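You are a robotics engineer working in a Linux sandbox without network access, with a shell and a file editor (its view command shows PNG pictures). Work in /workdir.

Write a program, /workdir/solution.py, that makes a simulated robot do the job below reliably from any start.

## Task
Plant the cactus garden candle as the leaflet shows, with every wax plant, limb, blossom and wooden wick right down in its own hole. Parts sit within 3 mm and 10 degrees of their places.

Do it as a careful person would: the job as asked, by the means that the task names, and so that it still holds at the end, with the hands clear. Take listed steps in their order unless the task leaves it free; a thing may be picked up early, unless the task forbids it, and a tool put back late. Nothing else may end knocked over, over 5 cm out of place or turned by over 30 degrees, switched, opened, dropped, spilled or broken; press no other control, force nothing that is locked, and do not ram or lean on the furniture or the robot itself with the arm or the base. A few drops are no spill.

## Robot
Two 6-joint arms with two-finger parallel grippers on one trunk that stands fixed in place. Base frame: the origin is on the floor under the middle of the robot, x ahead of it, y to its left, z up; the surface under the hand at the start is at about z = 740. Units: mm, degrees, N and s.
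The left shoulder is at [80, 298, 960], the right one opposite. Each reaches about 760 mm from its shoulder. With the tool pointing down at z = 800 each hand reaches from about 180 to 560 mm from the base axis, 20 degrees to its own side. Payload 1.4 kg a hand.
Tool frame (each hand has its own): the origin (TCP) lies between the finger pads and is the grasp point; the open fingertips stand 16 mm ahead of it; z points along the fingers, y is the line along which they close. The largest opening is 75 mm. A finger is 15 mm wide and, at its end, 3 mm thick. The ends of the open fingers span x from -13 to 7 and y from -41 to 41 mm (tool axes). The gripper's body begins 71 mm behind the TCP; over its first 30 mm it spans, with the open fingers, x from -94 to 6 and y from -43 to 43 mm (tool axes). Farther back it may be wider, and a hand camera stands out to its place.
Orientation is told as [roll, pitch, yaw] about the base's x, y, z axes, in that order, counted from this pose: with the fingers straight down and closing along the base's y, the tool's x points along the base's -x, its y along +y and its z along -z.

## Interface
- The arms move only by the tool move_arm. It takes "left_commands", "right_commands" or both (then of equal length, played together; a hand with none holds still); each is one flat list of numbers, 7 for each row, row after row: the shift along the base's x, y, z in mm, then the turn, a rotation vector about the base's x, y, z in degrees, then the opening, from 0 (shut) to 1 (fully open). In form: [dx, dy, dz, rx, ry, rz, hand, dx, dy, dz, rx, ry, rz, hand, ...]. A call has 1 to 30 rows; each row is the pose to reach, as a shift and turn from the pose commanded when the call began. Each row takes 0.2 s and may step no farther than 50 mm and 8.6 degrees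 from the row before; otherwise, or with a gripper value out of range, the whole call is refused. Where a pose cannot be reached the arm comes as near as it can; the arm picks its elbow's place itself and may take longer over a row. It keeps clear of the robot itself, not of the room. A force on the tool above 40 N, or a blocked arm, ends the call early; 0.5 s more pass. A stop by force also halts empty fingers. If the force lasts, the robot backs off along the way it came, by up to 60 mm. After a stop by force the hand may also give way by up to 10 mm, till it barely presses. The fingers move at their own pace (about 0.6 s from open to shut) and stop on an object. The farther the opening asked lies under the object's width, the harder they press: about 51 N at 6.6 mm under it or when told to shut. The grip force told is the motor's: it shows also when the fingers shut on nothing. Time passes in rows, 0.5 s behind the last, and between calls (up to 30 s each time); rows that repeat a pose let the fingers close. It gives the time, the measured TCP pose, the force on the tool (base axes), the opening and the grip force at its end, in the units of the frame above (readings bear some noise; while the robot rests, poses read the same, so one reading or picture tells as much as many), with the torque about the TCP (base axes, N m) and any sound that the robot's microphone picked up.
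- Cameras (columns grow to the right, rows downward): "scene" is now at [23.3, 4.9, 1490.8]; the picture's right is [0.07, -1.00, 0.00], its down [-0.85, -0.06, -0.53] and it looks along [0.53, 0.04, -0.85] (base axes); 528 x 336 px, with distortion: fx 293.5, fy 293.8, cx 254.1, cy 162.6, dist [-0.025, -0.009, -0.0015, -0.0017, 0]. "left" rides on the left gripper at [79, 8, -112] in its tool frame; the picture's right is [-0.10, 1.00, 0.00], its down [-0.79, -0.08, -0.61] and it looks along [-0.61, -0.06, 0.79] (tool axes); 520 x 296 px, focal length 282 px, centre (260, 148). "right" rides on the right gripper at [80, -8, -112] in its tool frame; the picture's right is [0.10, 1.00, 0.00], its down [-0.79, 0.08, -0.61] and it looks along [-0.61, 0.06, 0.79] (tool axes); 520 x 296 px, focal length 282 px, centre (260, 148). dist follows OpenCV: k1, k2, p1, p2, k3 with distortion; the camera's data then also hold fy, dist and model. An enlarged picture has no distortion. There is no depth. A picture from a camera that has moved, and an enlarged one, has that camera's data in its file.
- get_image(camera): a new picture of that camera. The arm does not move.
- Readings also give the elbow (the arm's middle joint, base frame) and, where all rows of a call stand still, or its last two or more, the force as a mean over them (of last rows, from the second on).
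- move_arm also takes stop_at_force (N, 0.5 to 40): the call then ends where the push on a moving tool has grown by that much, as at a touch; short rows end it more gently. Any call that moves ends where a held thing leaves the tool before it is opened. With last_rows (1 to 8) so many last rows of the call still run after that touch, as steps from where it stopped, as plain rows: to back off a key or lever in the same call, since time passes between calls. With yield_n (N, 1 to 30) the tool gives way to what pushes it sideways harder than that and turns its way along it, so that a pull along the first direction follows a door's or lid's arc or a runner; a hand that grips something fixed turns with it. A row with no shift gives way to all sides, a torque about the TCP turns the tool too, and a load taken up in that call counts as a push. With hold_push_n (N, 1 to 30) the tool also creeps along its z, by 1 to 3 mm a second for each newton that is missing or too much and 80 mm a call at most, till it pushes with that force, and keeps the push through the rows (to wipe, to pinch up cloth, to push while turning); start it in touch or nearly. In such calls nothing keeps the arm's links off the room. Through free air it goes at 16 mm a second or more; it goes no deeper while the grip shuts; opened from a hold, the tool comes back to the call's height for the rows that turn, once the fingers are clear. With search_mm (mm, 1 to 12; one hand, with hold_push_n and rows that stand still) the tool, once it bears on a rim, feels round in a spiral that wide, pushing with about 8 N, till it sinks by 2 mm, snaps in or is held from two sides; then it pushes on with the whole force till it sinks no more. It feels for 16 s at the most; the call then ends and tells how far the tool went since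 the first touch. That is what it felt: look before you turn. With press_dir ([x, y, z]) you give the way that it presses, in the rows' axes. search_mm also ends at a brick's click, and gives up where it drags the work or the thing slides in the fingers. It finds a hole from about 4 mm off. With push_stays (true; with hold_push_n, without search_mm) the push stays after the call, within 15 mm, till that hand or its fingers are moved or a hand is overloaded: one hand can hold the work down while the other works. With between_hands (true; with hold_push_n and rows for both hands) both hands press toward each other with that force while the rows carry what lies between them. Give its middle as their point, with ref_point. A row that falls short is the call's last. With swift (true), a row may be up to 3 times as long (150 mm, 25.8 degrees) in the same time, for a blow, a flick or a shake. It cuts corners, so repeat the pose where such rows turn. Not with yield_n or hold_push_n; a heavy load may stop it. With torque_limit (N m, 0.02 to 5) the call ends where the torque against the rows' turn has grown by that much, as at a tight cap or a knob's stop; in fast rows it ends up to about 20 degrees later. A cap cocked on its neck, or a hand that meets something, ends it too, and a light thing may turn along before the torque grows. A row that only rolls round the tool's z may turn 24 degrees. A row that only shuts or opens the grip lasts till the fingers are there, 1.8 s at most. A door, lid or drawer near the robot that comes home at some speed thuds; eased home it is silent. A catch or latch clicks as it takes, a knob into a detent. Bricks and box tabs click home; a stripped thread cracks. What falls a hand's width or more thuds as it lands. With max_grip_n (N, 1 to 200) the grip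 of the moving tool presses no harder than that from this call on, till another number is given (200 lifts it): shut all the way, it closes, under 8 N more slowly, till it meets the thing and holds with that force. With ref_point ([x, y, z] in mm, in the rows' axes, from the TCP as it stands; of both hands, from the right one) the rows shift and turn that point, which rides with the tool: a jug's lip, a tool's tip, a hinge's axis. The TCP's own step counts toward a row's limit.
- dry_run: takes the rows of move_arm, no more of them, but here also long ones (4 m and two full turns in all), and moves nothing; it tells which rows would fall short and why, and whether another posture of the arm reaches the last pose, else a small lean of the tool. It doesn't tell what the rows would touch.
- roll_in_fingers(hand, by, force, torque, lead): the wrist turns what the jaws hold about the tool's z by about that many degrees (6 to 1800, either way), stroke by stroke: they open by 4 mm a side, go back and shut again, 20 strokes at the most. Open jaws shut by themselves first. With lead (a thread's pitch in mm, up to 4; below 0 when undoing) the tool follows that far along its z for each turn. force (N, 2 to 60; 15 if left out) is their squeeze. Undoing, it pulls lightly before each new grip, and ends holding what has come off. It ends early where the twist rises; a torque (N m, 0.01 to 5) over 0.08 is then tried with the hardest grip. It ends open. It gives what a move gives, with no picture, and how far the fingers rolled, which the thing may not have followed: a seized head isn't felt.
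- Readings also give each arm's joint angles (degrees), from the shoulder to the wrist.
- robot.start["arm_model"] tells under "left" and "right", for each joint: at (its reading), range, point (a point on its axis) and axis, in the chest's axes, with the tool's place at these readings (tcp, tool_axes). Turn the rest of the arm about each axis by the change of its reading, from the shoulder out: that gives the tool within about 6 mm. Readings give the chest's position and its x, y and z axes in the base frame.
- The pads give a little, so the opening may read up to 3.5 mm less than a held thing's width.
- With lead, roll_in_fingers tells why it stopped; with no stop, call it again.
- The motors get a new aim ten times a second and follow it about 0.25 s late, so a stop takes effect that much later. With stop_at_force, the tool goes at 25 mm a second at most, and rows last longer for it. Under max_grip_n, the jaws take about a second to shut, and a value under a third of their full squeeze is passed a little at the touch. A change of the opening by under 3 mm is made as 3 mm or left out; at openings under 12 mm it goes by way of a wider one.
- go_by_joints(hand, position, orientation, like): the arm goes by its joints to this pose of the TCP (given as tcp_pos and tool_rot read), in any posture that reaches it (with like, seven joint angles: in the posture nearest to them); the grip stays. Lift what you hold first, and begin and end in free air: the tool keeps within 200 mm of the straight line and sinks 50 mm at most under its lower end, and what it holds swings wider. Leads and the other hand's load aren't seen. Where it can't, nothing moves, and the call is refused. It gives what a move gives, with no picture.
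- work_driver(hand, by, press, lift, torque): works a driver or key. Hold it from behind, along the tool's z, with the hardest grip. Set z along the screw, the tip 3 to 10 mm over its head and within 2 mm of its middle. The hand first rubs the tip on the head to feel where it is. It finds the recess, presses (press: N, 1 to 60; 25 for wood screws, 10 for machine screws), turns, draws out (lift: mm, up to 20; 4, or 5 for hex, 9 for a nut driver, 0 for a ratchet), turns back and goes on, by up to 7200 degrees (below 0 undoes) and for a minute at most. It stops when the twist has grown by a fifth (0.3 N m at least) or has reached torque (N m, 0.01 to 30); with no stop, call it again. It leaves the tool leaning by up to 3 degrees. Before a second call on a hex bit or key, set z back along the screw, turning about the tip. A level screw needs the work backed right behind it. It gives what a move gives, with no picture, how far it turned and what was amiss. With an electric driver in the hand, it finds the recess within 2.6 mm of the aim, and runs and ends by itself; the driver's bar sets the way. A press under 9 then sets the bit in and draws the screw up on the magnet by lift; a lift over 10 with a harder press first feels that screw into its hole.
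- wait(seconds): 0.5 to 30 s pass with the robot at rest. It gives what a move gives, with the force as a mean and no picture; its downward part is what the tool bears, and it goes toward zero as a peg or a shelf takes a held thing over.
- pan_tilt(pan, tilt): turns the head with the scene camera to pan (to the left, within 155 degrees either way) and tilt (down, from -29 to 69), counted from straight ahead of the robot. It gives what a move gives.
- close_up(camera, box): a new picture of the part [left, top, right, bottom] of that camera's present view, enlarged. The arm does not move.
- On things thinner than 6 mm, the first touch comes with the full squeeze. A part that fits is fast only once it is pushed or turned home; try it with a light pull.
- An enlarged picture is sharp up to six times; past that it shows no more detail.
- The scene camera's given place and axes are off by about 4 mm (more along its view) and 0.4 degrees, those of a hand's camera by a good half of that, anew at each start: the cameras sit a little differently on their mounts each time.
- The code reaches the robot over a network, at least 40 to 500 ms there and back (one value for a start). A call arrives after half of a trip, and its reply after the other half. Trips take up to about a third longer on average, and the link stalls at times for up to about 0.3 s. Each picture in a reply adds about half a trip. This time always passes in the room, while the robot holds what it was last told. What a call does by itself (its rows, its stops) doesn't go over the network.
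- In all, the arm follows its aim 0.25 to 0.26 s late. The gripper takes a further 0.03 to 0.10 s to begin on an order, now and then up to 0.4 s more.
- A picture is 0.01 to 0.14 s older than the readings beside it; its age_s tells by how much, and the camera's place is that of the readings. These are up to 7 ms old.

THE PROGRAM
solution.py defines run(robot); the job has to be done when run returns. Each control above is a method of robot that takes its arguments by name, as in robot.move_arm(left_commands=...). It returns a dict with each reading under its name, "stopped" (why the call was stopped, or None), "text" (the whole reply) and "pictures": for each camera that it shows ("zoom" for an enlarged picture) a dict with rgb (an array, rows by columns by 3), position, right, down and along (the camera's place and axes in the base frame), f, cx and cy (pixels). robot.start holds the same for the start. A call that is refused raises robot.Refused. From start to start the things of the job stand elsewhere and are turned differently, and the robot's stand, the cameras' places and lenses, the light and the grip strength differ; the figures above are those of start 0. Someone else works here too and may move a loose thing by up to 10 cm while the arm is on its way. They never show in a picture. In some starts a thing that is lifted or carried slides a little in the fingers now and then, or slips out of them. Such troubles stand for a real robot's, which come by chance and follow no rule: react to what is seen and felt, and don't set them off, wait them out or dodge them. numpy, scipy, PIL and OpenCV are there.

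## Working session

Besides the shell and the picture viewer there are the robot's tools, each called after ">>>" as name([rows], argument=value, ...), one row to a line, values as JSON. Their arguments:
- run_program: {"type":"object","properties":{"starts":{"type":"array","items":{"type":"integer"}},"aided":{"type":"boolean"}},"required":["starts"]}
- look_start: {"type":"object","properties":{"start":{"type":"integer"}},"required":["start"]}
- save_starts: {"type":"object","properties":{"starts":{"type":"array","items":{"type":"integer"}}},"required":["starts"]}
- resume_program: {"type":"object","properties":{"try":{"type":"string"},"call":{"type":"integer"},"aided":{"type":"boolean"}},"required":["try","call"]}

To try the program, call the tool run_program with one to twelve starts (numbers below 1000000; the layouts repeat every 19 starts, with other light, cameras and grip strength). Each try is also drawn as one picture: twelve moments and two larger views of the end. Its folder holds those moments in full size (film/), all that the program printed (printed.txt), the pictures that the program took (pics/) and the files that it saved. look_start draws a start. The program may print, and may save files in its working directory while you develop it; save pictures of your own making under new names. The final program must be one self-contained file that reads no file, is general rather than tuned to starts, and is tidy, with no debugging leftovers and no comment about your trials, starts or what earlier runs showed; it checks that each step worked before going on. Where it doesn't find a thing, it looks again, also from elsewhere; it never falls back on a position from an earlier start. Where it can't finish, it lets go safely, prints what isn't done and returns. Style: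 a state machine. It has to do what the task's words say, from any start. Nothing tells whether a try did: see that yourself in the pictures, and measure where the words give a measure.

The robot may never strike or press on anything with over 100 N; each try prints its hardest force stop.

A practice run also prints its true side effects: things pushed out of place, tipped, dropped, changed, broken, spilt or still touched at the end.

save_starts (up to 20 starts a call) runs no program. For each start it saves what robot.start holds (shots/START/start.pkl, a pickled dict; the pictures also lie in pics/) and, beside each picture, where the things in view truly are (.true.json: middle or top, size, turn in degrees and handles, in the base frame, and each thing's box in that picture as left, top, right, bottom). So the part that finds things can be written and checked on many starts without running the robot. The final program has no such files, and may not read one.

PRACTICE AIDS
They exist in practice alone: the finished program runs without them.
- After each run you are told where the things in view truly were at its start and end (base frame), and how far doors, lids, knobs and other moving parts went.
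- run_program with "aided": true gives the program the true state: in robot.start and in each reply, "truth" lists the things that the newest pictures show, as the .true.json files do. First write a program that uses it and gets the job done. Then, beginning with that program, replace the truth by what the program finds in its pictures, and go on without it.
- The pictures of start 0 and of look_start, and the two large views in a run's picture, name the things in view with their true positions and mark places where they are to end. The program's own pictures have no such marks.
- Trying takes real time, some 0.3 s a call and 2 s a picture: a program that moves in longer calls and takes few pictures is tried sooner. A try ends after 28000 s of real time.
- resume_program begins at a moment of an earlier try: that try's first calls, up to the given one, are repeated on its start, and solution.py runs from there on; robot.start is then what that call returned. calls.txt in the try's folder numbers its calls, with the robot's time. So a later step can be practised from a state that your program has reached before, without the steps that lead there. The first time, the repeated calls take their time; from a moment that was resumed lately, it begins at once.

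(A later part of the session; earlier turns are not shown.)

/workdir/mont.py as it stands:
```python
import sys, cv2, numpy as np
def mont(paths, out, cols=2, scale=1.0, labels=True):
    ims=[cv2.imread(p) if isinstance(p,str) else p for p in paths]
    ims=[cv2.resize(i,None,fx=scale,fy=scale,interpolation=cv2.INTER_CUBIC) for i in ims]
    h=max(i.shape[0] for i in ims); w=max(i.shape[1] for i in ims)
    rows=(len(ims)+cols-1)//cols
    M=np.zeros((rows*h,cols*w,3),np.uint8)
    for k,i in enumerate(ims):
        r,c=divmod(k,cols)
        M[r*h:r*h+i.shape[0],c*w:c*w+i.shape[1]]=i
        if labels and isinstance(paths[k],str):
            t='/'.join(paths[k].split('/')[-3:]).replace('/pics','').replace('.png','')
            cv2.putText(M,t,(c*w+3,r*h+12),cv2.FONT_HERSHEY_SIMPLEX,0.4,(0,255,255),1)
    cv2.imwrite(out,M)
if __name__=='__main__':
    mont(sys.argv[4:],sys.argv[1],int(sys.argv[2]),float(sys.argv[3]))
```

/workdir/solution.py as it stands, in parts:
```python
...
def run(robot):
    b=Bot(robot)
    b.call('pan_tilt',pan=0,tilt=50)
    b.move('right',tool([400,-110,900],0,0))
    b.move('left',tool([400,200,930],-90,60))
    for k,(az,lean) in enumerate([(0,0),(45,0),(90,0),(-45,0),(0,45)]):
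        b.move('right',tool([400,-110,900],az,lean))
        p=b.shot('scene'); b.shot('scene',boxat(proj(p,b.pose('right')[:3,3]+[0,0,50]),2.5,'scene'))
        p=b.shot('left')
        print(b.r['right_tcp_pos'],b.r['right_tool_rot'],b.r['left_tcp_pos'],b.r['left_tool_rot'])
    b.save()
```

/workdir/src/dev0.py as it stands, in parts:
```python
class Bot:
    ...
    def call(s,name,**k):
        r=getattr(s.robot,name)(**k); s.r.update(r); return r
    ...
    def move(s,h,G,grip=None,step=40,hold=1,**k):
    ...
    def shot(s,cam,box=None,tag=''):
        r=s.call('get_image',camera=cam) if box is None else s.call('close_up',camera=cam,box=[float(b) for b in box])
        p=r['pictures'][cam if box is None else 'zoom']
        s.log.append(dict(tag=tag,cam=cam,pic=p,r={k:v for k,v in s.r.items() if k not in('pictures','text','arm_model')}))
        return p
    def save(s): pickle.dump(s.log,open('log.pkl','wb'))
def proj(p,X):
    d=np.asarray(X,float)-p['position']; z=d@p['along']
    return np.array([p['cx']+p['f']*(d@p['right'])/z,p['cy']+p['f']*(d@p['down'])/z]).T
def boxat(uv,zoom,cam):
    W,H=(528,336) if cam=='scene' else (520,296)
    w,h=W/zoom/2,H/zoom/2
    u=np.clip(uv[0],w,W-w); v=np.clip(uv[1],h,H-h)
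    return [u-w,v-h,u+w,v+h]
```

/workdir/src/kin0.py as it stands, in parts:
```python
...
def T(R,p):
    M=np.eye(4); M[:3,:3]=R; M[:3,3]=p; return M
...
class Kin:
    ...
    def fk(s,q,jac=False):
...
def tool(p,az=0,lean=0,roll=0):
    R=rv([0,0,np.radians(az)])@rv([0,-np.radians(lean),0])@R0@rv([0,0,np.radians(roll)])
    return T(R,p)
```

```bash
cd /workdir; R=$(ls -d runs/*|tail -1); ls $R $R/pics; python3 mont.py tmp/a.png 3 1 $(ls $R/pics/*.png | tail -n +4)
```

```text
runs/005_start7:
calls.txt
film
film.png
log.pkl
pics
printed.txt
solution.py

runs/005_start7/pics:
000_left.json
000_left.png
000_right.json
000_right.png
000_scene.json
000_scene.png
006_scene.json
006_scene.png
007_zoom.json
007_zoom.png
008_left.json
008_left.png
010_scene.json
010_scene.png
011_zoom.json
011_zoom.png
012_left.json
012_left.png
014_scene.json
014_scene.png
015_zoom.json
015_zoom.png
016_left.json
016_left.png
018_scene.json
018_scene.png
019_zoom.json
019_zoom.png
020_left.json
020_left.png
022_scene.json
022_scene.png
023_zoom.json
023_zoom.png
024_left.json
024_left.png
```

View /workdir/tmp/a.png

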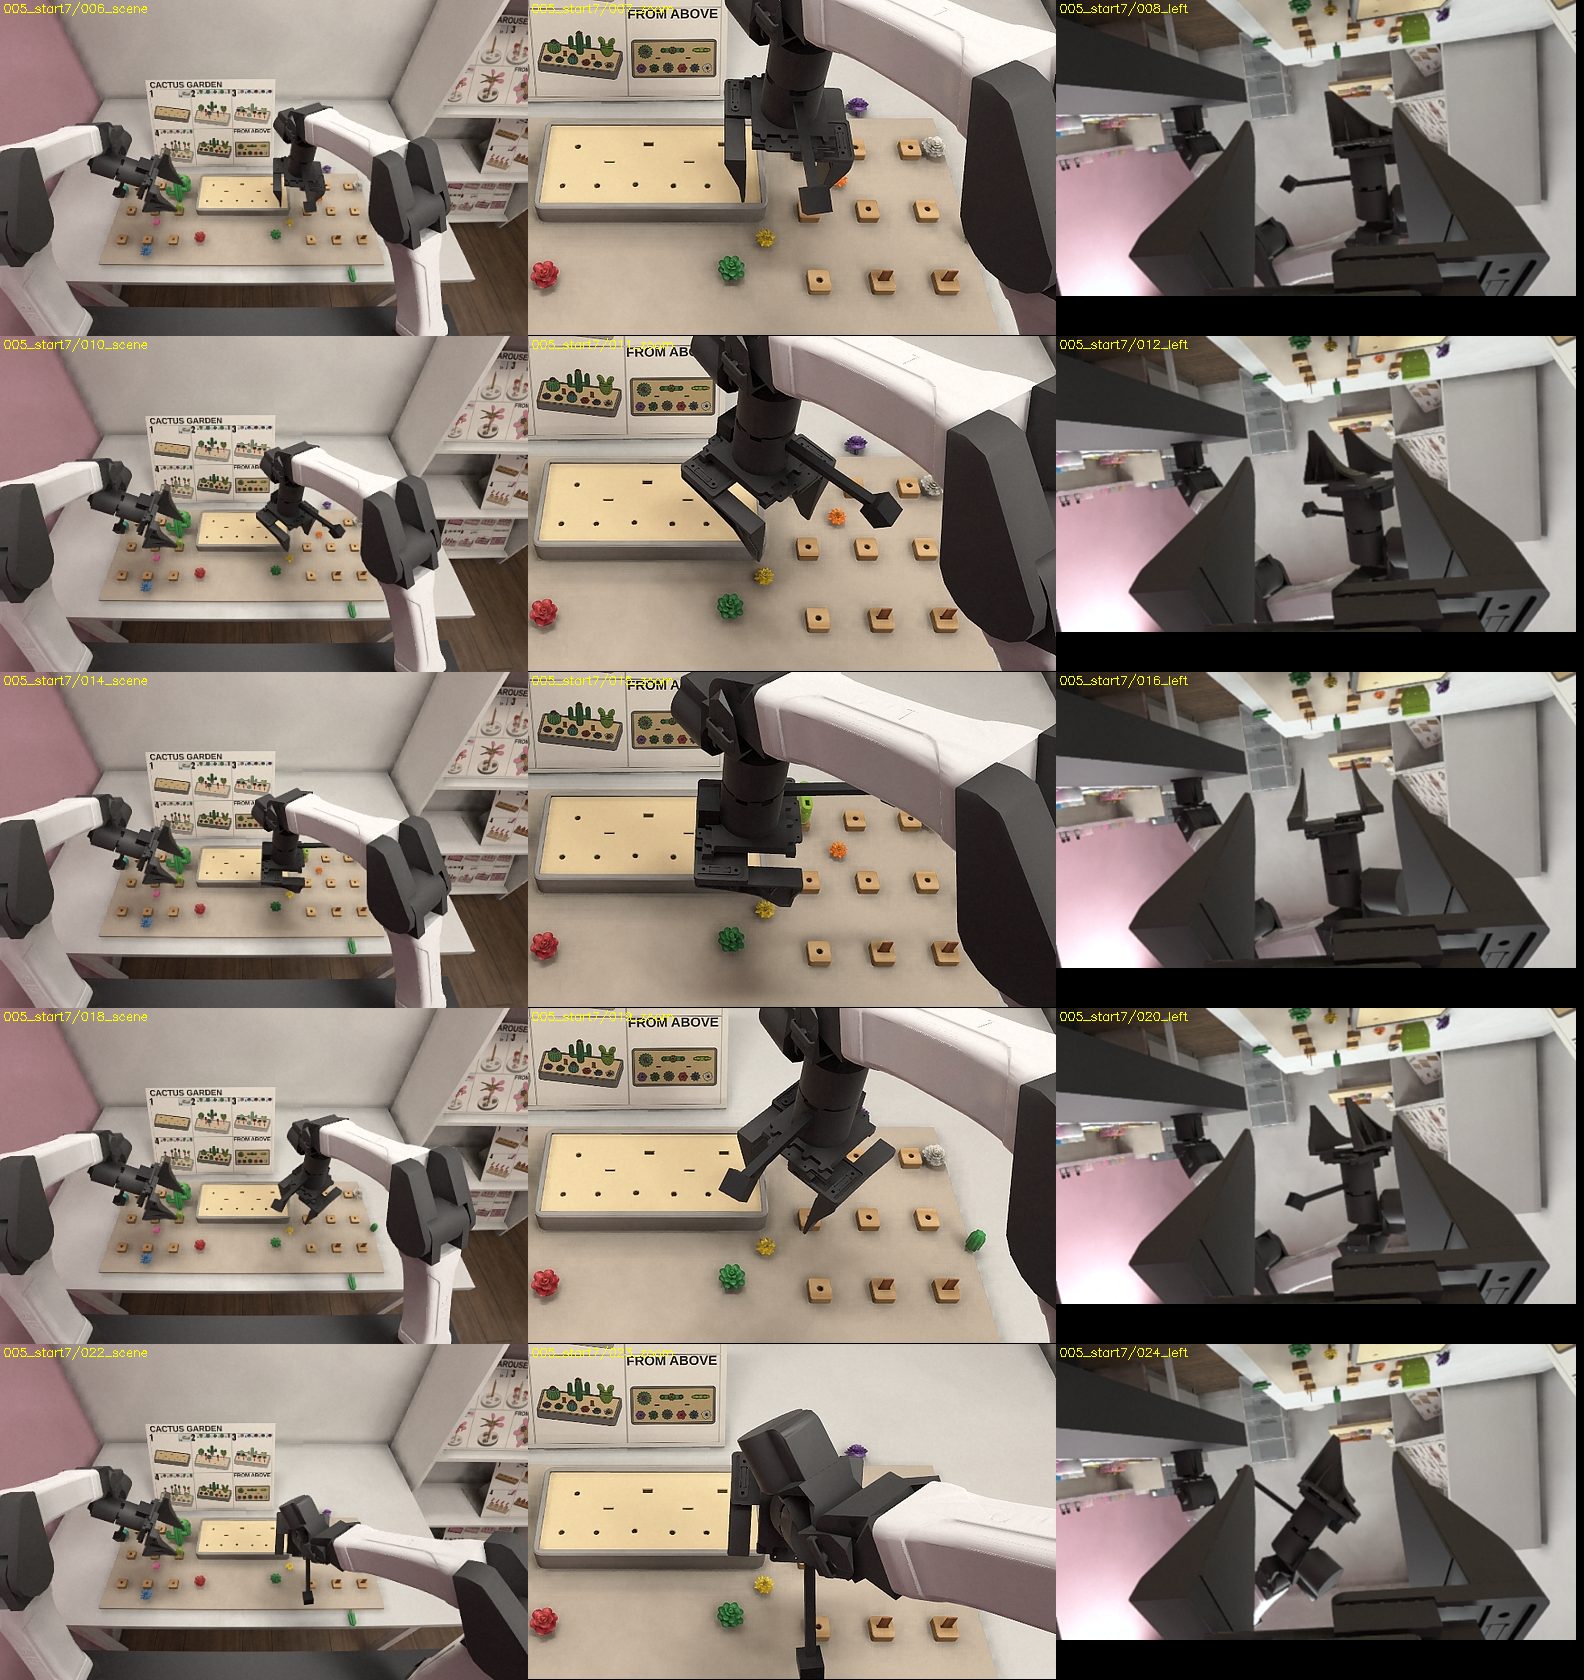

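```bash
cd /workdir; cat > tmp/e.py <<'EOF'
def run(robot):
    b=Bot(robot)
    tr={}
    for t in robot.start['truth']: tr[(t['name'],tuple(t['centre']))]=t
    b.call('pan_tilt',pan=0,tilt=52)
    b.move('left',tool([250,480,950],30,0)); b.move('right',tool([250,-480,950],-30,0))
    r=b.call('get_image',camera='scene'); p=r['pictures']['scene']
    for t in r['truth']: tr[(t['name'],tuple(t['centre']))]=t
    L=sorted(tr.values(),key=lambda t:t['centre'][1])
    for t in L:
        b.shot('scene',boxat(proj(p,t['centre']),6,'scene'),tag=t)
    for t in L:
        c=np.array(t['centre']); h='left' if c[1]>0 else 'right'
        sh=np.array([60,300 if h=='left' else -300])
        d=c[:2]-sh; az=np.degrees(np.arctan2(d[1],d[0])); u=d/np.linalg.norm(d)
        rr=max(np.linalg.norm(d)-90,270)
        G=tool([*(sh+u*rr),865],az,42)
        b.move(h,G)
        p=b.shot(h,tag=t)
        b.shot(h,boxat(proj(p,c),2.5 if 'trunk' in t['name'] else 3.5,h),tag=t)
        if h=='right' and (t is L[-1] or L[L.index(t)+1]['centre'][1]>0): b.move('right',tool([250,-480,950],-30,0))
    b.save()
EOF
cat src/kin0.py src/dev0.py tmp/e.py > solution.py
```

```text
(no output)
```

>>> run_program(starts=[5], aided=true)

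```text
start 5: the program ran to its end; ended at 59 s after 69 calls; force stops 0; side effects: none; picture: runs/006_start5/film.png
truly, at the start (base frame, mm): large barrel cactus middle [603.0, 280.0, 777.0], turned -90.0 degrees; tall cactus trunk middle [603.0, 355.0, 802.0], turned 0.0 degrees; small barrel cactus middle [697.0, 529.0, 758.0], turned 91.0 degrees; large cactus pad middle [603.0, -120.0, 785.0], turned 0.0 degrees; cactus arm middle [518.0, -219.0, 769.0], turned 130.0 degrees; cactus arm middle [660.0, -158.0, 769.0], turned 102.0 degrees; small cactus pad middle [508.0, 275.0, 774.0], turned -90.0 degrees; small cactus pad middle [508.0, 350.0, 774.0], turned -90.0 degrees; pink blossom middle [540.0, 388.0, 760.0], turned -13.0 degrees; yellow blossom middle [439.0, -78.0, 760.0], turned -12.0 degrees; orange blossom middle [515.0, -167.0, 760.0], turned 11.0 degrees; purple rosette middle [547.0, -284.0, 763.0], turned 151.0 degrees; green rosette middle [411.0, 95.0, 762.0], turned -33.0 degrees; red rosette middle [521.0, 484.0, 754.0], turned 134.0 degrees; blue rosette middle [417.0, 318.0, 762.0], turned 18.0 degrees; white rosette middle [383.0, -151.0, 762.0], turned -122.0 degrees
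truly, at the end (base frame, mm): large barrel cactus middle [603.0, 280.0, 777.0], turned -90.0 degrees; tall cactus trunk middle [603.0, 355.0, 802.0], turned 0.0 degrees; small barrel cactus middle [697.0, 529.0, 758.0], turned 91.0 degrees; large cactus pad middle [603.0, -120.0, 785.0], turned 0.0 degrees; cactus arm middle [518.0, -219.0, 769.0], turned 130.0 degrees; cactus arm middle [660.0, -158.0, 769.0], turned 102.0 degrees; small cactus pad middle [508.0, 275.0, 774.0], turned -90.0 degrees; small cactus pad middle [508.0, 350.0, 774.0], turned -90.0 degrees; yellow blossom middle [439.0, -78.0, 760.0], turned -12.0 degrees; purple rosette middle [547.0, -284.0, 763.0], turned 151.0 degrees; green rosette middle [411.0, 95.0, 762.0], turned -33.0 degrees; red rosette middle [521.0, 484.0, 754.0], turned 134.0 degrees; blue rosette middle [417.0, 318.0, 762.0], turned 18.0 degrees; white rosette middle [383.0, -151.0, 762.0], turned -122.0 degrees; wooden wick middle [413.0, -270.0, 769.0], turned -90.0 degrees; concrete trough middle [563.0, 80.0, 767.0], turned -90.0 degrees
```

```bash
cd /workdir; R=$(ls -d runs/*|tail -1); python3 - <<EOF
import pickle,cv2
from mont import mont
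L=pickle.load(open('$R/log.pkl','rb'))
mont([l['pic']['rgb'][:,:,::-1].copy() for l in L if l['cam']!='scene' and l['pic']['f']>400],'tmp/a.png',3,1)
mont([l['pic']['rgb'][:,100:430,::-1].copy() for l in L if l['cam']=='scene'],'tmp/b.png',5,1)
EOF
```

```text
(no output)
```

View /workdir/tmp/a.png

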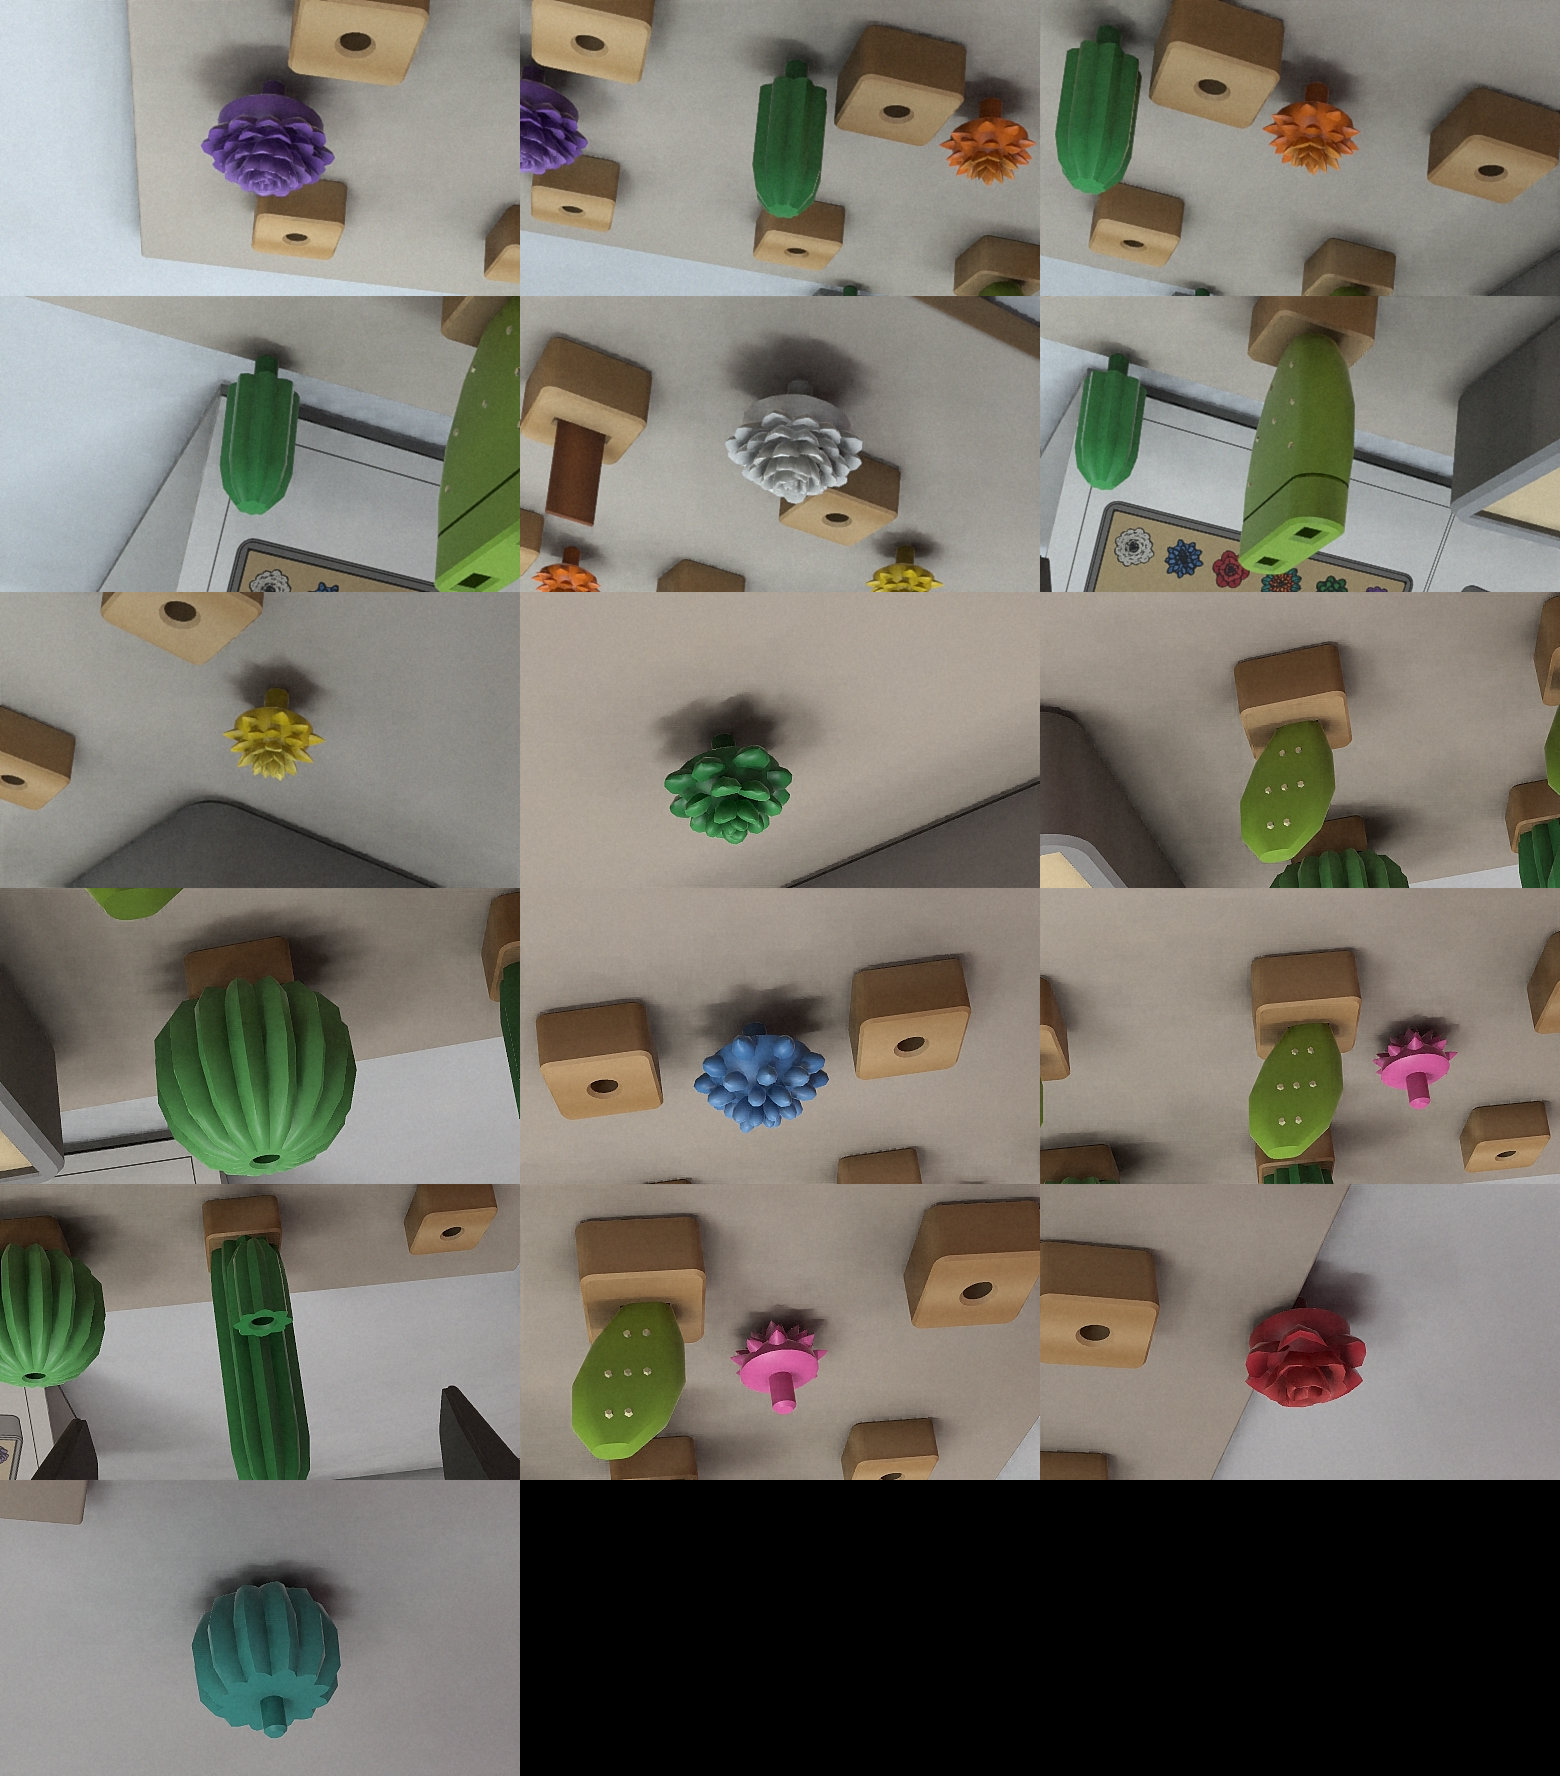

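View /workdir/tmp/b.png

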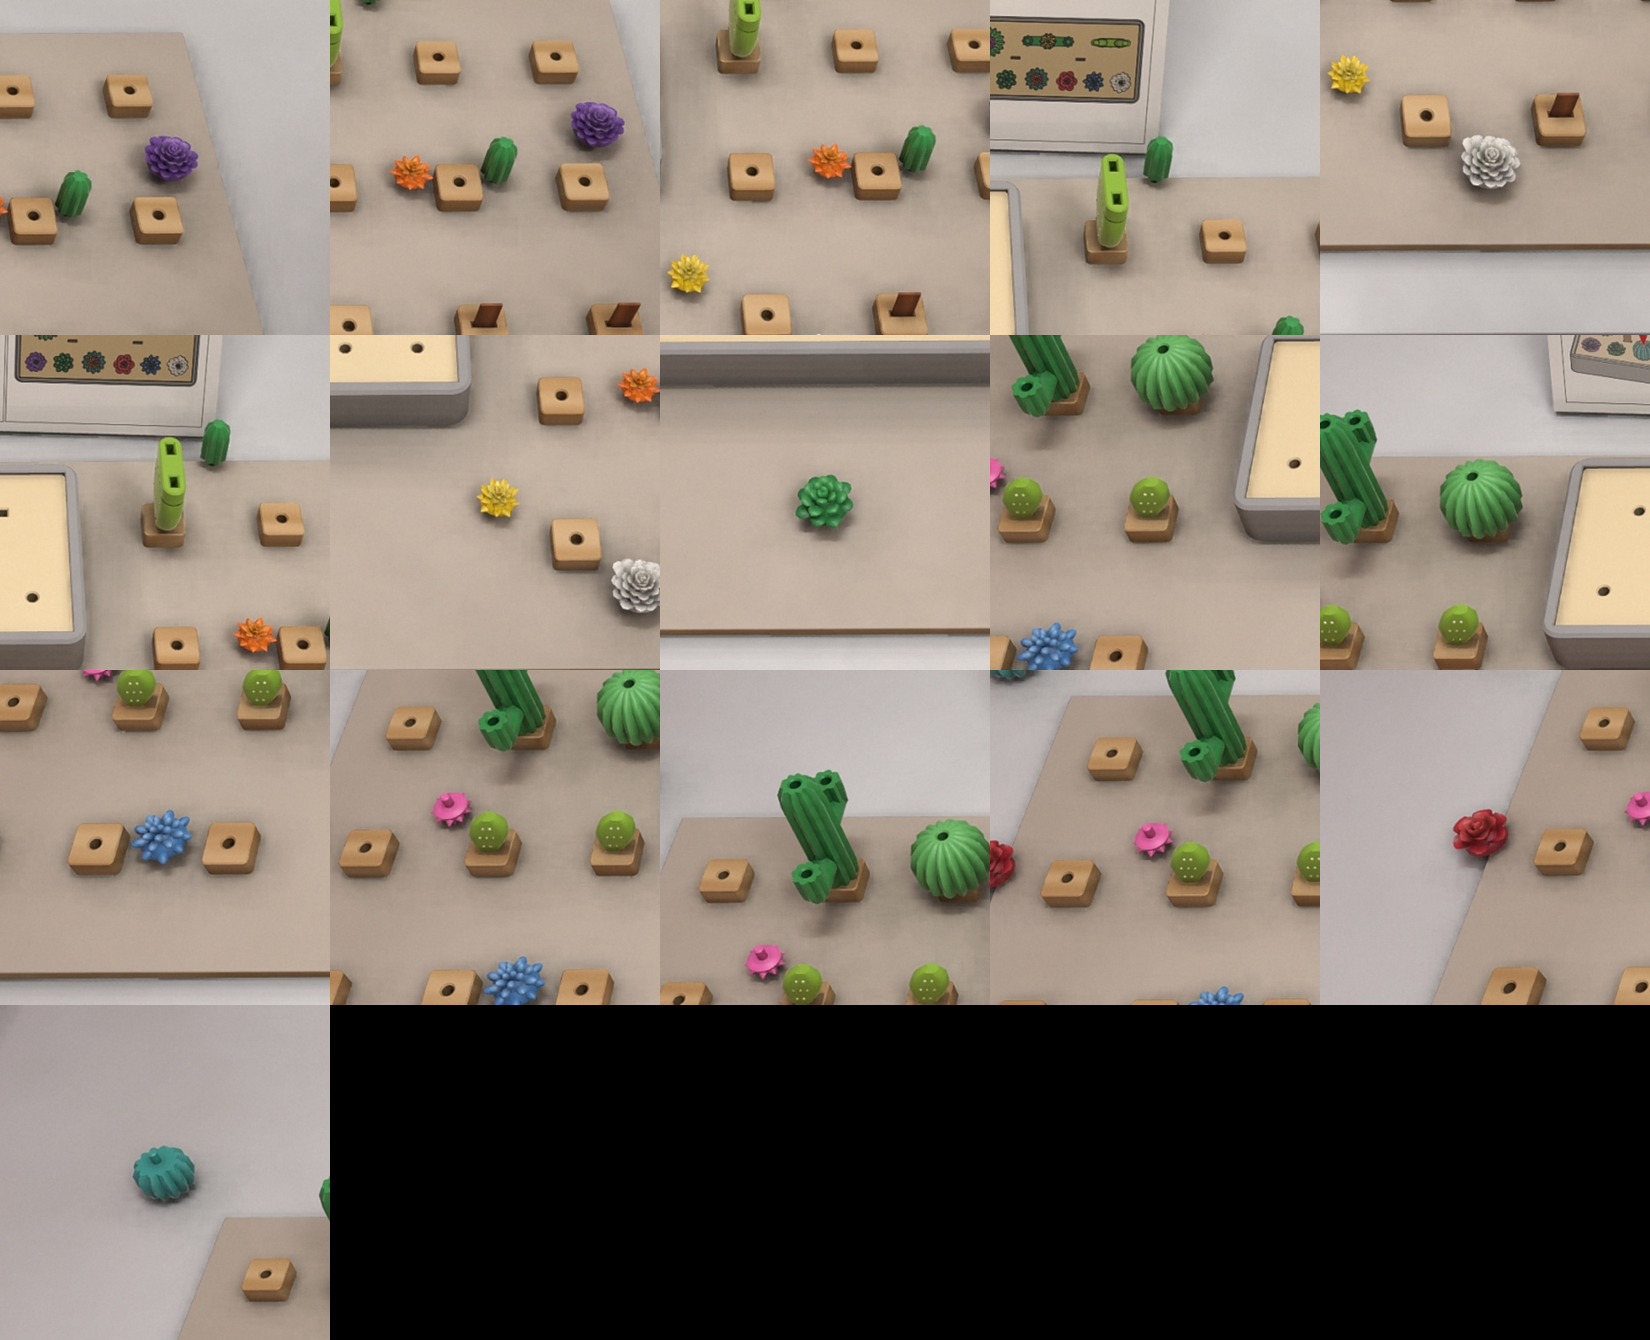

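```bash
cd /workdir; cat > tmp/e.py <<'EOF'
def run(robot):
    b=Bot(robot)
    tr={}
    def add(r):
        for t in r['truth']: tr[(t['name'],tuple(t['centre']))]=t
    add(robot.start)
    b.call('pan_tilt',pan=0,tilt=52)
    b.move('left',tool([130,560,1000],70,0)); b.move('right',tool([130,-560,1000],-70,0))
    p=b.shot('scene',tag='wide'); add(b.r)
    for i in range(3):
        for j in range(2):
            b.shot('scene',boxat([264+(i-1)*150,130+j*95],3,'scene'),tag='tile'); add(b.r)
    done=set()
    for k in range(2):
        for key,t in list(tr.items()):
            if key in done: continue
            done.add(key)
            b.shot('scene',boxat(proj(p,t['centre']),6 if 'trough' not in t['name'] else 4.5,'scene'),tag=t); add(b.r)
    b.log.append(dict(tag='truth',truth=list(tr.values())))
    b.save()
    print(len(tr),[t for t in tr.values() if 'trough' in t['name']])
EOF
cat src/kin0.py src/dev0.py tmp/e.py > solution.py
```

```text
(no output)
```

>>> run_program(starts=[0,1,2,3], aided=true)

```text
start 0: the program ran to its end; ended at 9 s after 27 calls; force stops 0; side effects: none; picture: runs/007_start0/film.png
truly, at the start (base frame, mm): large barrel cactus middle [566.0, 277.0, 772.0], turned -113.0 degrees; tall cactus trunk middle [442.0, 317.0, 762.0], turned -179.0 degrees; large cactus pad middle [603.0, -120.0, 785.0], turned 0.0 degrees; cactus arm middle [373.0, -10.0, 769.0], turned -68.0 degrees; cactus arm middle [571.0, -229.0, 769.0], turned 14.0 degrees; small cactus pad middle [508.0, 275.0, 774.0], turned -90.0 degrees; small cactus pad middle [508.0, 350.0, 774.0], turned -90.0 degrees; pink blossom middle [471.0, 361.0, 760.0], turned 155.0 degrees; yellow blossom middle [483.0, -136.0, 760.0],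 turned 163.0 degrees; orange blossom middle [542.0, -162.0, 760.0], turned 151.0 degrees; purple rosette middle [360.0, -275.0, 763.0], turned 54.0 degrees; green rosette middle [419.0, 242.0, 762.0], turned 21.0 degrees; red rosette middle [336.0, 189.0, 754.0], turned 136.0 degrees; blue rosette middle [388.0, 403.0, 762.0], turned -4.0 degrees; white rosette middle [356.0, 80.0, 762.0], turned 33.0 degrees; wooden wick middle [413.0, -195.0, 769.0], turned -90.0 degrees
truly, at the end (base frame, mm): large barrel cactus middle [566.0, 277.0, 772.0], turned -113.0 degrees; tall cactus trunk middle [442.0, 317.0, 762.0], turned -179.0 degrees; small barrel cactus middle [621.0, 489.0, 758.0], turned 138.0 degrees; large cactus pad middle [603.0, -120.0, 785.0], turned 0.0 degrees; cactus arm middle [373.0, -10.0, 769.0], turned -68.0 degrees; cactus arm middle [571.0, -229.0, 769.0], turned 14.0 degrees; small cactus pad middle [508.0, 275.0, 774.0], turned -90.0 degrees; small cactus pad middle [508.0, 350.0, 774.0], turned -90.0 degrees; pink blossom middle [471.0, 361.0, 760.0], turned 155.0 degrees; yellow blossom middle [483.0, -136.0, 760.0], turned 163.0 degrees; orange blossom middle [542.0, -162.0, 760.0], turned 151.0 degrees; purple rosette middle [360.0, -275.0, 763.0], turned 54.0 degrees; green rosette middle [419.0, 242.0, 762.0], turned 21.0 degrees; red rosette middle [336.0, 189.0, 754.0], turned 136.0 degrees; blue rosette middle [388.0, 403.0, 762.0], turned -4.0 degrees; white rosette middle [356.0, 80.0, 762.0], turned 33.0 degrees
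17 []

start 1: the program ran to its end; ended at 8 s after 28 calls; force stops 0; side effects: none; picture: runs/007_start1/film.png
truly, at the start (base frame, mm): large barrel cactus middle [619.0, 114.0, 772.0], turned 89.0 degrees; tall cactus trunk middle [621.0, 225.0, 764.0], turned 0.0 degrees; small barrel cactus middle [590.0, 402.0, 759.0], turned 138.0 degrees; cactus arm middle [397.0, -313.0, 769.0], turned -81.0 degrees; cactus arm middle [603.0, -378.0, 769.0], turned -171.0 degrees; small cactus pad middle [558.0, 125.0, 774.0], turned -90.0 degrees; small cactus pad middle [558.0, 200.0, 774.0], turned -90.0 degrees; pink blossom middle [508.0, 231.0, 760.0], turned -109.0 degrees; orange blossom middle [519.0, -350.0, 760.0], turned 123.0 degrees; purple rosette middle [476.0, -218.0, 763.0], turned -139.0 degrees; green rosette middle [469.0, -71.0, 762.0], turned -157.0 degrees; red rosette middle [470.0, 315.0, 763.0], turned -23.0 degrees; blue rosette middle [458.0, 88.0, 762.0], turned -88.0 degrees; white rosette middle [493.0, 33.0, 762.0], turned -71.0 degrees; wooden wick middle [463.0, -345.0, 769.0], turned -90.0 degrees; wooden wick middle [463.0, -420.0, 769.0], turned -90.0 degrees
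truly, at the end (base frame, mm): large barrel cactus middle [619.0, 114.0, 772.0], turned 89.0 degrees; tall cactus trunk middle [621.0, 225.0, 764.0], turned 0.0 degrees; small barrel cactus middle [590.0, 402.0, 759.0], turned 138.0 degrees; large cactus pad middle [653.0, -270.0, 785.0], turned 0.0 degrees; cactus arm middle [397.0, -313.0, 769.0], turned -81.0 degrees; cactus arm middle [603.0, -378.0, 769.0], turned -171.0 degrees; small cactus pad middle [558.0, 125.0, 774.0], turned -90.0 degrees; small cactus pad middle [558.0, 200.0, 774.0], turned -90.0 degrees; pink blossom middle [508.0, 231.0, 760.0], turned -109.0 degrees; yellow blossom middle [558.0, -270.0, 765.0], turned -90.0 degrees; orange blossom middle [519.0, -350.0, 760.0], turned 123.0 degrees; purple rosette middle [476.0, -218.0, 763.0], turned -139.0 degrees; green rosette middle [469.0, -71.0, 762.0], turned -157.0 degrees; red rosette middle [470.0, 315.0, 763.0], turned -23.0 degrees; blue rosette middle [458.0, 88.0, 762.0], turned -88.0 degrees; white rosette middle [493.0, 33.0, 762.0], turned -71.0 degrees
stopped stopped in row 8 (left hand): the arm was blocked; the commanded pose is now the measured one
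18 []

start 2: the program ran to its end; ended at 15 s after 27 calls; force stops 0; side effects: none; picture: runs/007_start2/film.png
truly, at the start (base frame, mm): large barrel cactus middle [553.0, 280.0, 777.0], turned -90.0 degrees; tall cactus trunk middle [553.0, 355.0, 802.0], turned 0.0 degrees; small barrel cactus middle [566.0, 470.0, 767.0], turned -132.0 degrees; large cactus pad middle [553.0, -120.0, 785.0], turned 0.0 degrees; cactus arm middle [604.0, -150.0, 769.0], turned 155.0 degrees; cactus arm middle [419.0, -113.0, 769.0], turned 134.0 degrees; small cactus pad middle [458.0, 275.0, 774.0], turned -90.0 degrees; small cactus pad middle [458.0, 350.0, 774.0], turned -90.0 degrees; pink blossom middle [413.0, 401.0, 760.0], turned -36.0 degrees; yellow blossom middle [415.0, -170.0, 760.0], turned 177.0 degrees; purple rosette middle [396.0, -53.0, 763.0], turned 121.0 degrees; green rosette middle [355.0, 379.0, 760.0], turned 18.0 degrees; red rosette middle [313.0, 475.0, 763.0], turned -75.0 degrees; blue rosette middle [301.0, 287.0, 762.0], turned 26.0 degrees; white rosette middle [289.0, -59.0, 753.0], turned 54.0 degrees; wooden wick middle [363.0, -195.0, 769.0], turned -90.0 degrees
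truly, at the end (base frame, mm): large barrel cactus middle [553.0, 280.0, 777.0], turned -90.0 degrees; tall cactus trunk middle [553.0, 355.0, 802.0], turned 0.0 degrees; small barrel cactus middle [566.0, 470.0, 767.0], turned -132.0 degrees; large cactus pad middle [553.0, -120.0, 785.0], turned 0.0 degrees; cactus arm middle [604.0, -150.0, 769.0], turned 155.0 degrees; cactus arm middle [419.0, -113.0, 769.0], turned 134.0 degrees; small cactus pad middle [458.0, 275.0, 774.0], turned -90.0 degrees; small cactus pad middle [458.0, 350.0, 774.0], turned -90.0 degrees; pink blossom middle [413.0, 401.0, 760.0], turned -36.0 degrees; yellow blossom middle [415.0, -170.0, 760.0], turned 177.0 degrees; orange blossom middle [508.0, -192.0, 760.0], turned 46.0 degrees; purple rosette middle [396.0, -53.0, 763.0], turned 121.0 degrees; green rosette middle [355.0, 379.0, 760.0], turned 18.0 degrees; red rosette middle [313.0, 475.0, 763.0], turned -75.0 degrees; blue rosette middle [301.0, 287.0, 762.0], turned 26.0 degrees; white rosette middle [289.0, -59.0, 753.0], turned 54.0 degrees
17 []

start 3: the program ran to its end; ended at 16 s after 27 calls; force stops 0; side effects: none; picture: runs/007_start3/film.png
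truly, at the start (base frame, mm): large barrel cactus middle [760.0, 214.0, 763.0], turned 134.0 degrees; tall cactus trunk middle [560.0, 291.0, 763.0], turned 51.0 degrees; small barrel cactus middle [798.0, 313.0, 756.0], turned -163.0 degrees; large cactus pad middle [653.0, -220.0, 785.0], turned 0.0 degrees; cactus arm middle [500.0, -359.0, 769.0], turned -113.0 degrees; cactus arm middle [490.0, -150.0, 769.0], turned 168.0 degrees; small cactus pad middle [558.0, 175.0, 774.0], turned -90.0 degrees; small cactus pad middle [558.0, 250.0, 774.0], turned -90.0 degrees; pink blossom middle [525.0, 249.0, 760.0], turned -128.0 degrees; yellow blossom middle [601.0, -209.0, 760.0], turned -59.0 degrees; purple rosette middle [415.0, -199.0, 763.0], turned 35.0 degrees; green rosette middle [702.0, 388.0, 753.0], turned 60.0 degrees; red rosette middle [394.0, 170.0, 763.0], turned -71.0 degrees; blue rosette middle [555.0, 376.0, 762.0], turned 178.0 degrees; white rosette middle [396.0, 38.0, 762.0], turned 111.0 degrees; wooden wick middle [463.0, -295.0, 769.0], turned -90.0 degrees
truly, at the end (base frame, mm): large barrel cactus middle [760.0, 214.0, 763.0], turned 134.0 degrees; tall cactus trunk middle [560.0, 291.0, 763.0], turned 51.0 degrees; small barrel cactus middle [798.0, 313.0, 756.0], turned -163.0 degrees; large cactus pad middle [653.0, -220.0, 785.0], turned 0.0 degrees; cactus arm middle [500.0, -359.0, 769.0], turned -113.0 degrees; cactus arm middle [490.0, -150.0, 769.0], turned 168.0 degrees; small cactus pad middle [558.0, 175.0, 774.0], turned -90.0 degrees; small cactus pad middle [558.0, 250.0, 774.0], turned -90.0 degrees; pink blossom middle [525.0, 249.0, 760.0], turned -128.0 degrees; yellow blossom middle [601.0, -209.0, 760.0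], turned -59.0 degrees; orange blossom middle [612.0, -277.0, 760.0], turned 66.0 degrees; purple rosette middle [415.0, -199.0, 763.0], turned 35.0 degrees; green rosette middle [702.0, 388.0, 753.0], turned 60.0 degrees; red rosette middle [394.0, 170.0, 763.0], turned -71.0 degrees; blue rosette middle [555.0, 376.0, 762.0], turned 178.0 degrees; white rosette middle [396.0, 38.0, 762.0], turned 111.0 degrees
stopped stopped in row 9 (left hand): the arm was blocked; the commanded pose is now the measured one
17 []
```

```bash
cd /workdir; ls -ld --time-style=full-iso runs/*/log.pkl
```

```text
-rw-r--r-- 1 agent agent  7635314 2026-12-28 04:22:54.434553529 +0000 runs/005_start7/log.pkl
-rw-r--r-- 1 agent agent 23421360 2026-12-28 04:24:11.410556342 +0000 runs/006_start5/log.pkl
-rw-r--r-- 1 agent agent 12809395 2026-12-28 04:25:31.674559276 +0000 runs/007_start0/log.pkl
-rw-r--r-- 1 agent agent 13343968 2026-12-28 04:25:31.602559273 +0000 runs/007_start1/log.pkl
-rw-r--r-- 1 agent agent 12809629 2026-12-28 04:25:35.114559401 +0000 runs/007_start2/log.pkl
-rw-r--r-- 1 agent agent 12809615 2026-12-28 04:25:36.622559456 +0000 runs/007_start3/log.pkl
```

```bash
cd /workdir; python3 - <<EOF
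import pickle,cv2
from mont import mont
ims=[]
for s in range(4):
    L=pickle.load(open(f'runs/007_start{s}/log.pkl','rb'))
    ims.append(L[0]['pic']['rgb'][:,:,::-1].copy()); print(L[0]['r']['left_tcp_pos'],L[0]['r']['left_joint angles'],L[0]['r']['left_wrist_force'], pickle.load(open(f'shots/{s}/start.pkl','rb'))['left_tcp_pos'])
mont(ims,'tmp/a.png',2,1.3)
EOF
```

```text
[127.6, 560.4, 1001.2] [-74.6, 8.9, 0.0, 90.1, 80.8, 90.0, -4.8] [0.2, -0.6, -0.4] [326.8, 272.5, 976.8]
[200.2, 477.3, 995.0] [-49.2, 2.7, 0.0, 99.3, 81.8, 89.9, -13.3] [1.2, -1.4, -0.5] [282.3, 430.8, 974.5]
[131.0, 561.2, 999.9] [-74.1, 8.9, 0.0, 90.3, 80.3, 90.1, -4.2] [-0.6, -0.5, -0.5] [304.3, 249.8, 976.8]
[170.0, 515.8, 999.2] [-60.2, 5.1, 0.0, 95.4, 82.0, 90.7, -12.5] [0.3, -0.4, 0.2] [254.8, 472.2, 976.1]
```

View /workdir/tmp/a.png

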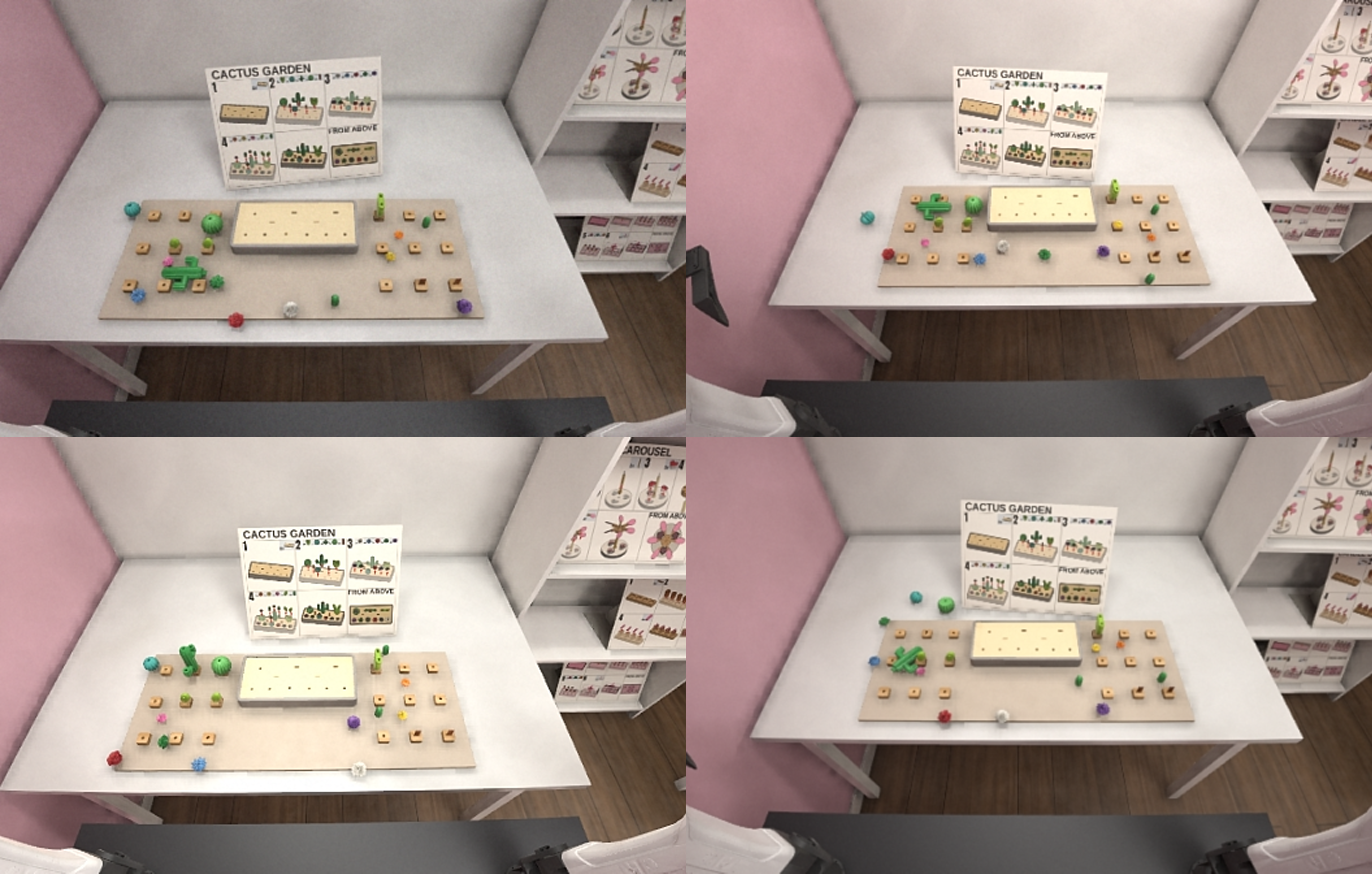

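```bash
cd /workdir; cat > tmp/t1.py <<'EOF'
import sys; sys.path.insert(0,'src')
from kin0 import *
np.set_printoptions(precision=1,suppress=True,linewidth=150)
def bp(j,u,v,z):
    x=cv2.undistortPoints(np.array([[[u,v]]],float),np.array([[j['f'],0,j['cx']],[0,j.get('fy',j['f']),j['cy']],[0,0,1]]),np.array(j.get('dist',[0]*5),float))[0,0]
    d=np.array(j['along'])+np.array(j['right'])*x[0]+np.array(j['down'])*x[1]
    p=np.array(j['position']); return p+d*(z-p[2])/d[2]
for s,(ox,oy),pts in [(1,(686,0),[(835,102),(1232,102),(770,305),(1314,302),(878,287),(1210,285),(903,187),(1176,186),(960,177),(1097,180)]),(3,(686,437),[(843,536),(1222,535),(752,738),(1301,740),(858,720),(1195,720)]),(0,(0,0),[(107,101),(508,100),(607,339),(98,319),(485,318),(143,200),(454,199)])]:
    j=pickle.load(open(f'runs/007_start{s}/log.pkl','rb'))[0]['pic']
    print(s,[bp(j,(u-ox)/1.3,(v-oy)/1.3,740)[:2] for u,v in pts])
    print('plate',[bp(j,(u-ox)/1.3,(v-oy)/1.3,z) for z in (740,890) for u,v in {1:[(767,380),(1283,376)],3:[(760,813),(1310,813)],0:[(50,402),(608,398)]}[s]])
s=pickle.load(open('shots/0/start.pkl','rb'))
K=Kin(s['arm_model']['left'])
cam=np.array([30,0,1500.])
for q in ([-30,-40,130,88,90,0],[-45,-40,135,85,90,0],[-45,-55,145,88,90,0],[-45,-60,150,75,90,0],[-45,-30,130,80,90,0]):
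    A,J,P=K.fk(q,True)
    pts=np.vstack([P[2:],A[:3,3],(A@[-94,0,-85,1])[:3],(A@[79,0,-112,1])[:3]])
    print(q,'\n',pts.T,'\n',(cam+(pts-cam)*((750-1500)/(pts[:,2:]-1500))).T[:2])
EOF
python3 tmp/t1.py
```

```text
1 [array([1155.3,  692.6]), array([1158.7, -838.5]), array([342.4, 581.6]), array([ 343.9, -719.9]), array([391. , 334.8]), array([ 393.3, -476.2]), array([716.9, 340. ]), array([ 720.2, -486.2]), array([758.1, 172.4]), array([ 745.1, -248.4])]
plate [array([178.1, 517.6, 740. ]), array([ 181.3, -563.7,  740. ]), array([148.8, 415.2, 890. ]), array([ 151.3, -452.3,  890. ])]
3 [array([1155.3,  644.7]), array([1163.8, -782.7]), array([356.6, 617. ]), array([ 346.5, -671.5]), array([405. , 378.3]), array([ 402.3, -431.7])]
plate [array([192.8, 526.1, 740. ]), array([ 185.6, -612.7,  740. ]), array([160.6, 422. , 890. ]), array([ 154.8, -491.6,  890. ])]
0 [array([1081.2,  735.9]), array([1088. , -586.6]), array([ 291.8, -564.7]), array([336.2, 484.5]), array([ 340.1, -322.7]), array([658.5, 486. ]), array([ 662.8, -320.8])]
plate [array([173.9, 517.2, 740. ]), array([ 180.1, -518.9,  740. ]), array([145.4, 414.9, 890. ]), array([ 150.4, -416.3,  890. ])]
[-30, -40, 130, 88, 90, 0] 
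 [[ -69.7  142.6  178.9  145.9  111.7  190.5   39.9]
 [ 225.2  347.7  368.7  349.5  329.9  375.4  288.4]
 [1162.3 1222.2 1149.7 1113.   980.6 1068.8 1089.8]] 
 [[-191.3  333.9  348.8  254.6  148.   309.2   48.2]
 [ 500.1  938.8  789.4  677.4  476.3  652.9  527.4]]
[-45, -40, 135, 85, 90, 0] 
 [[ -45.9  130.4  158.3  130.5   99.3  165.8   43.4]
 [ 194.2  370.5  398.4  370.4  339.3  405.8  283.5]
 [1162.3 1200.7 1126.7 1091.4  960.4 1045.4 1072.4]] 
 [[-138.5  281.6  287.8  214.4  126.3  254.    53.6]
 [ 431.2  928.2  800.3  679.8  471.6  669.5  497.2]]
[-45, -55, 145, 88, 90, 0] 
 [[ -78.8   94.5  124.1   97.2   69.3  133.6   10.7]
 [ 161.2  334.5  364.2  337.1  309.3  373.6  250.7]
 [1111.5 1171.4 1098.9 1062.2  929.8 1018.  1039. ]] 
 [[-180.1  177.1  206.   145.1   81.6  191.2   -1.4]
 [ 311.3  763.5  681.   577.5  406.8  581.4  407.9]]
[-45, -60, 150, 75, 90, 0] 
 [[ -87.6   85.7  126.2  105.7   99.6  148.2   25.1]
 [ 152.5  325.7  366.2  345.7  339.6  388.3  265.2]
 [1092.1 1152.  1090.8 1046.4  908.6 1015.   996.3]] 
 [[-186.1  150.1  206.3  155.2  118.2  212.8   22.8]
 [ 280.4  702.1  671.2  571.6  430.7  600.4  394.9]]
[-45, -30, 130, 80, 90, 0] 
 [[ -19.2  158.8  186.7  158.8  127.6  194.1   71.8]
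 [ 220.8  398.8  426.7  398.8  367.7  434.1  311.8]
 [1188.7 1205.2 1131.2 1095.9  964.9 1049.9 1077. ]] 
 [[ -88.5  357.6  348.6  269.1  166.9  303.5  104.1]
 [ 532.  1014.5  867.8  740.   515.4  723.5  552.8]]
```

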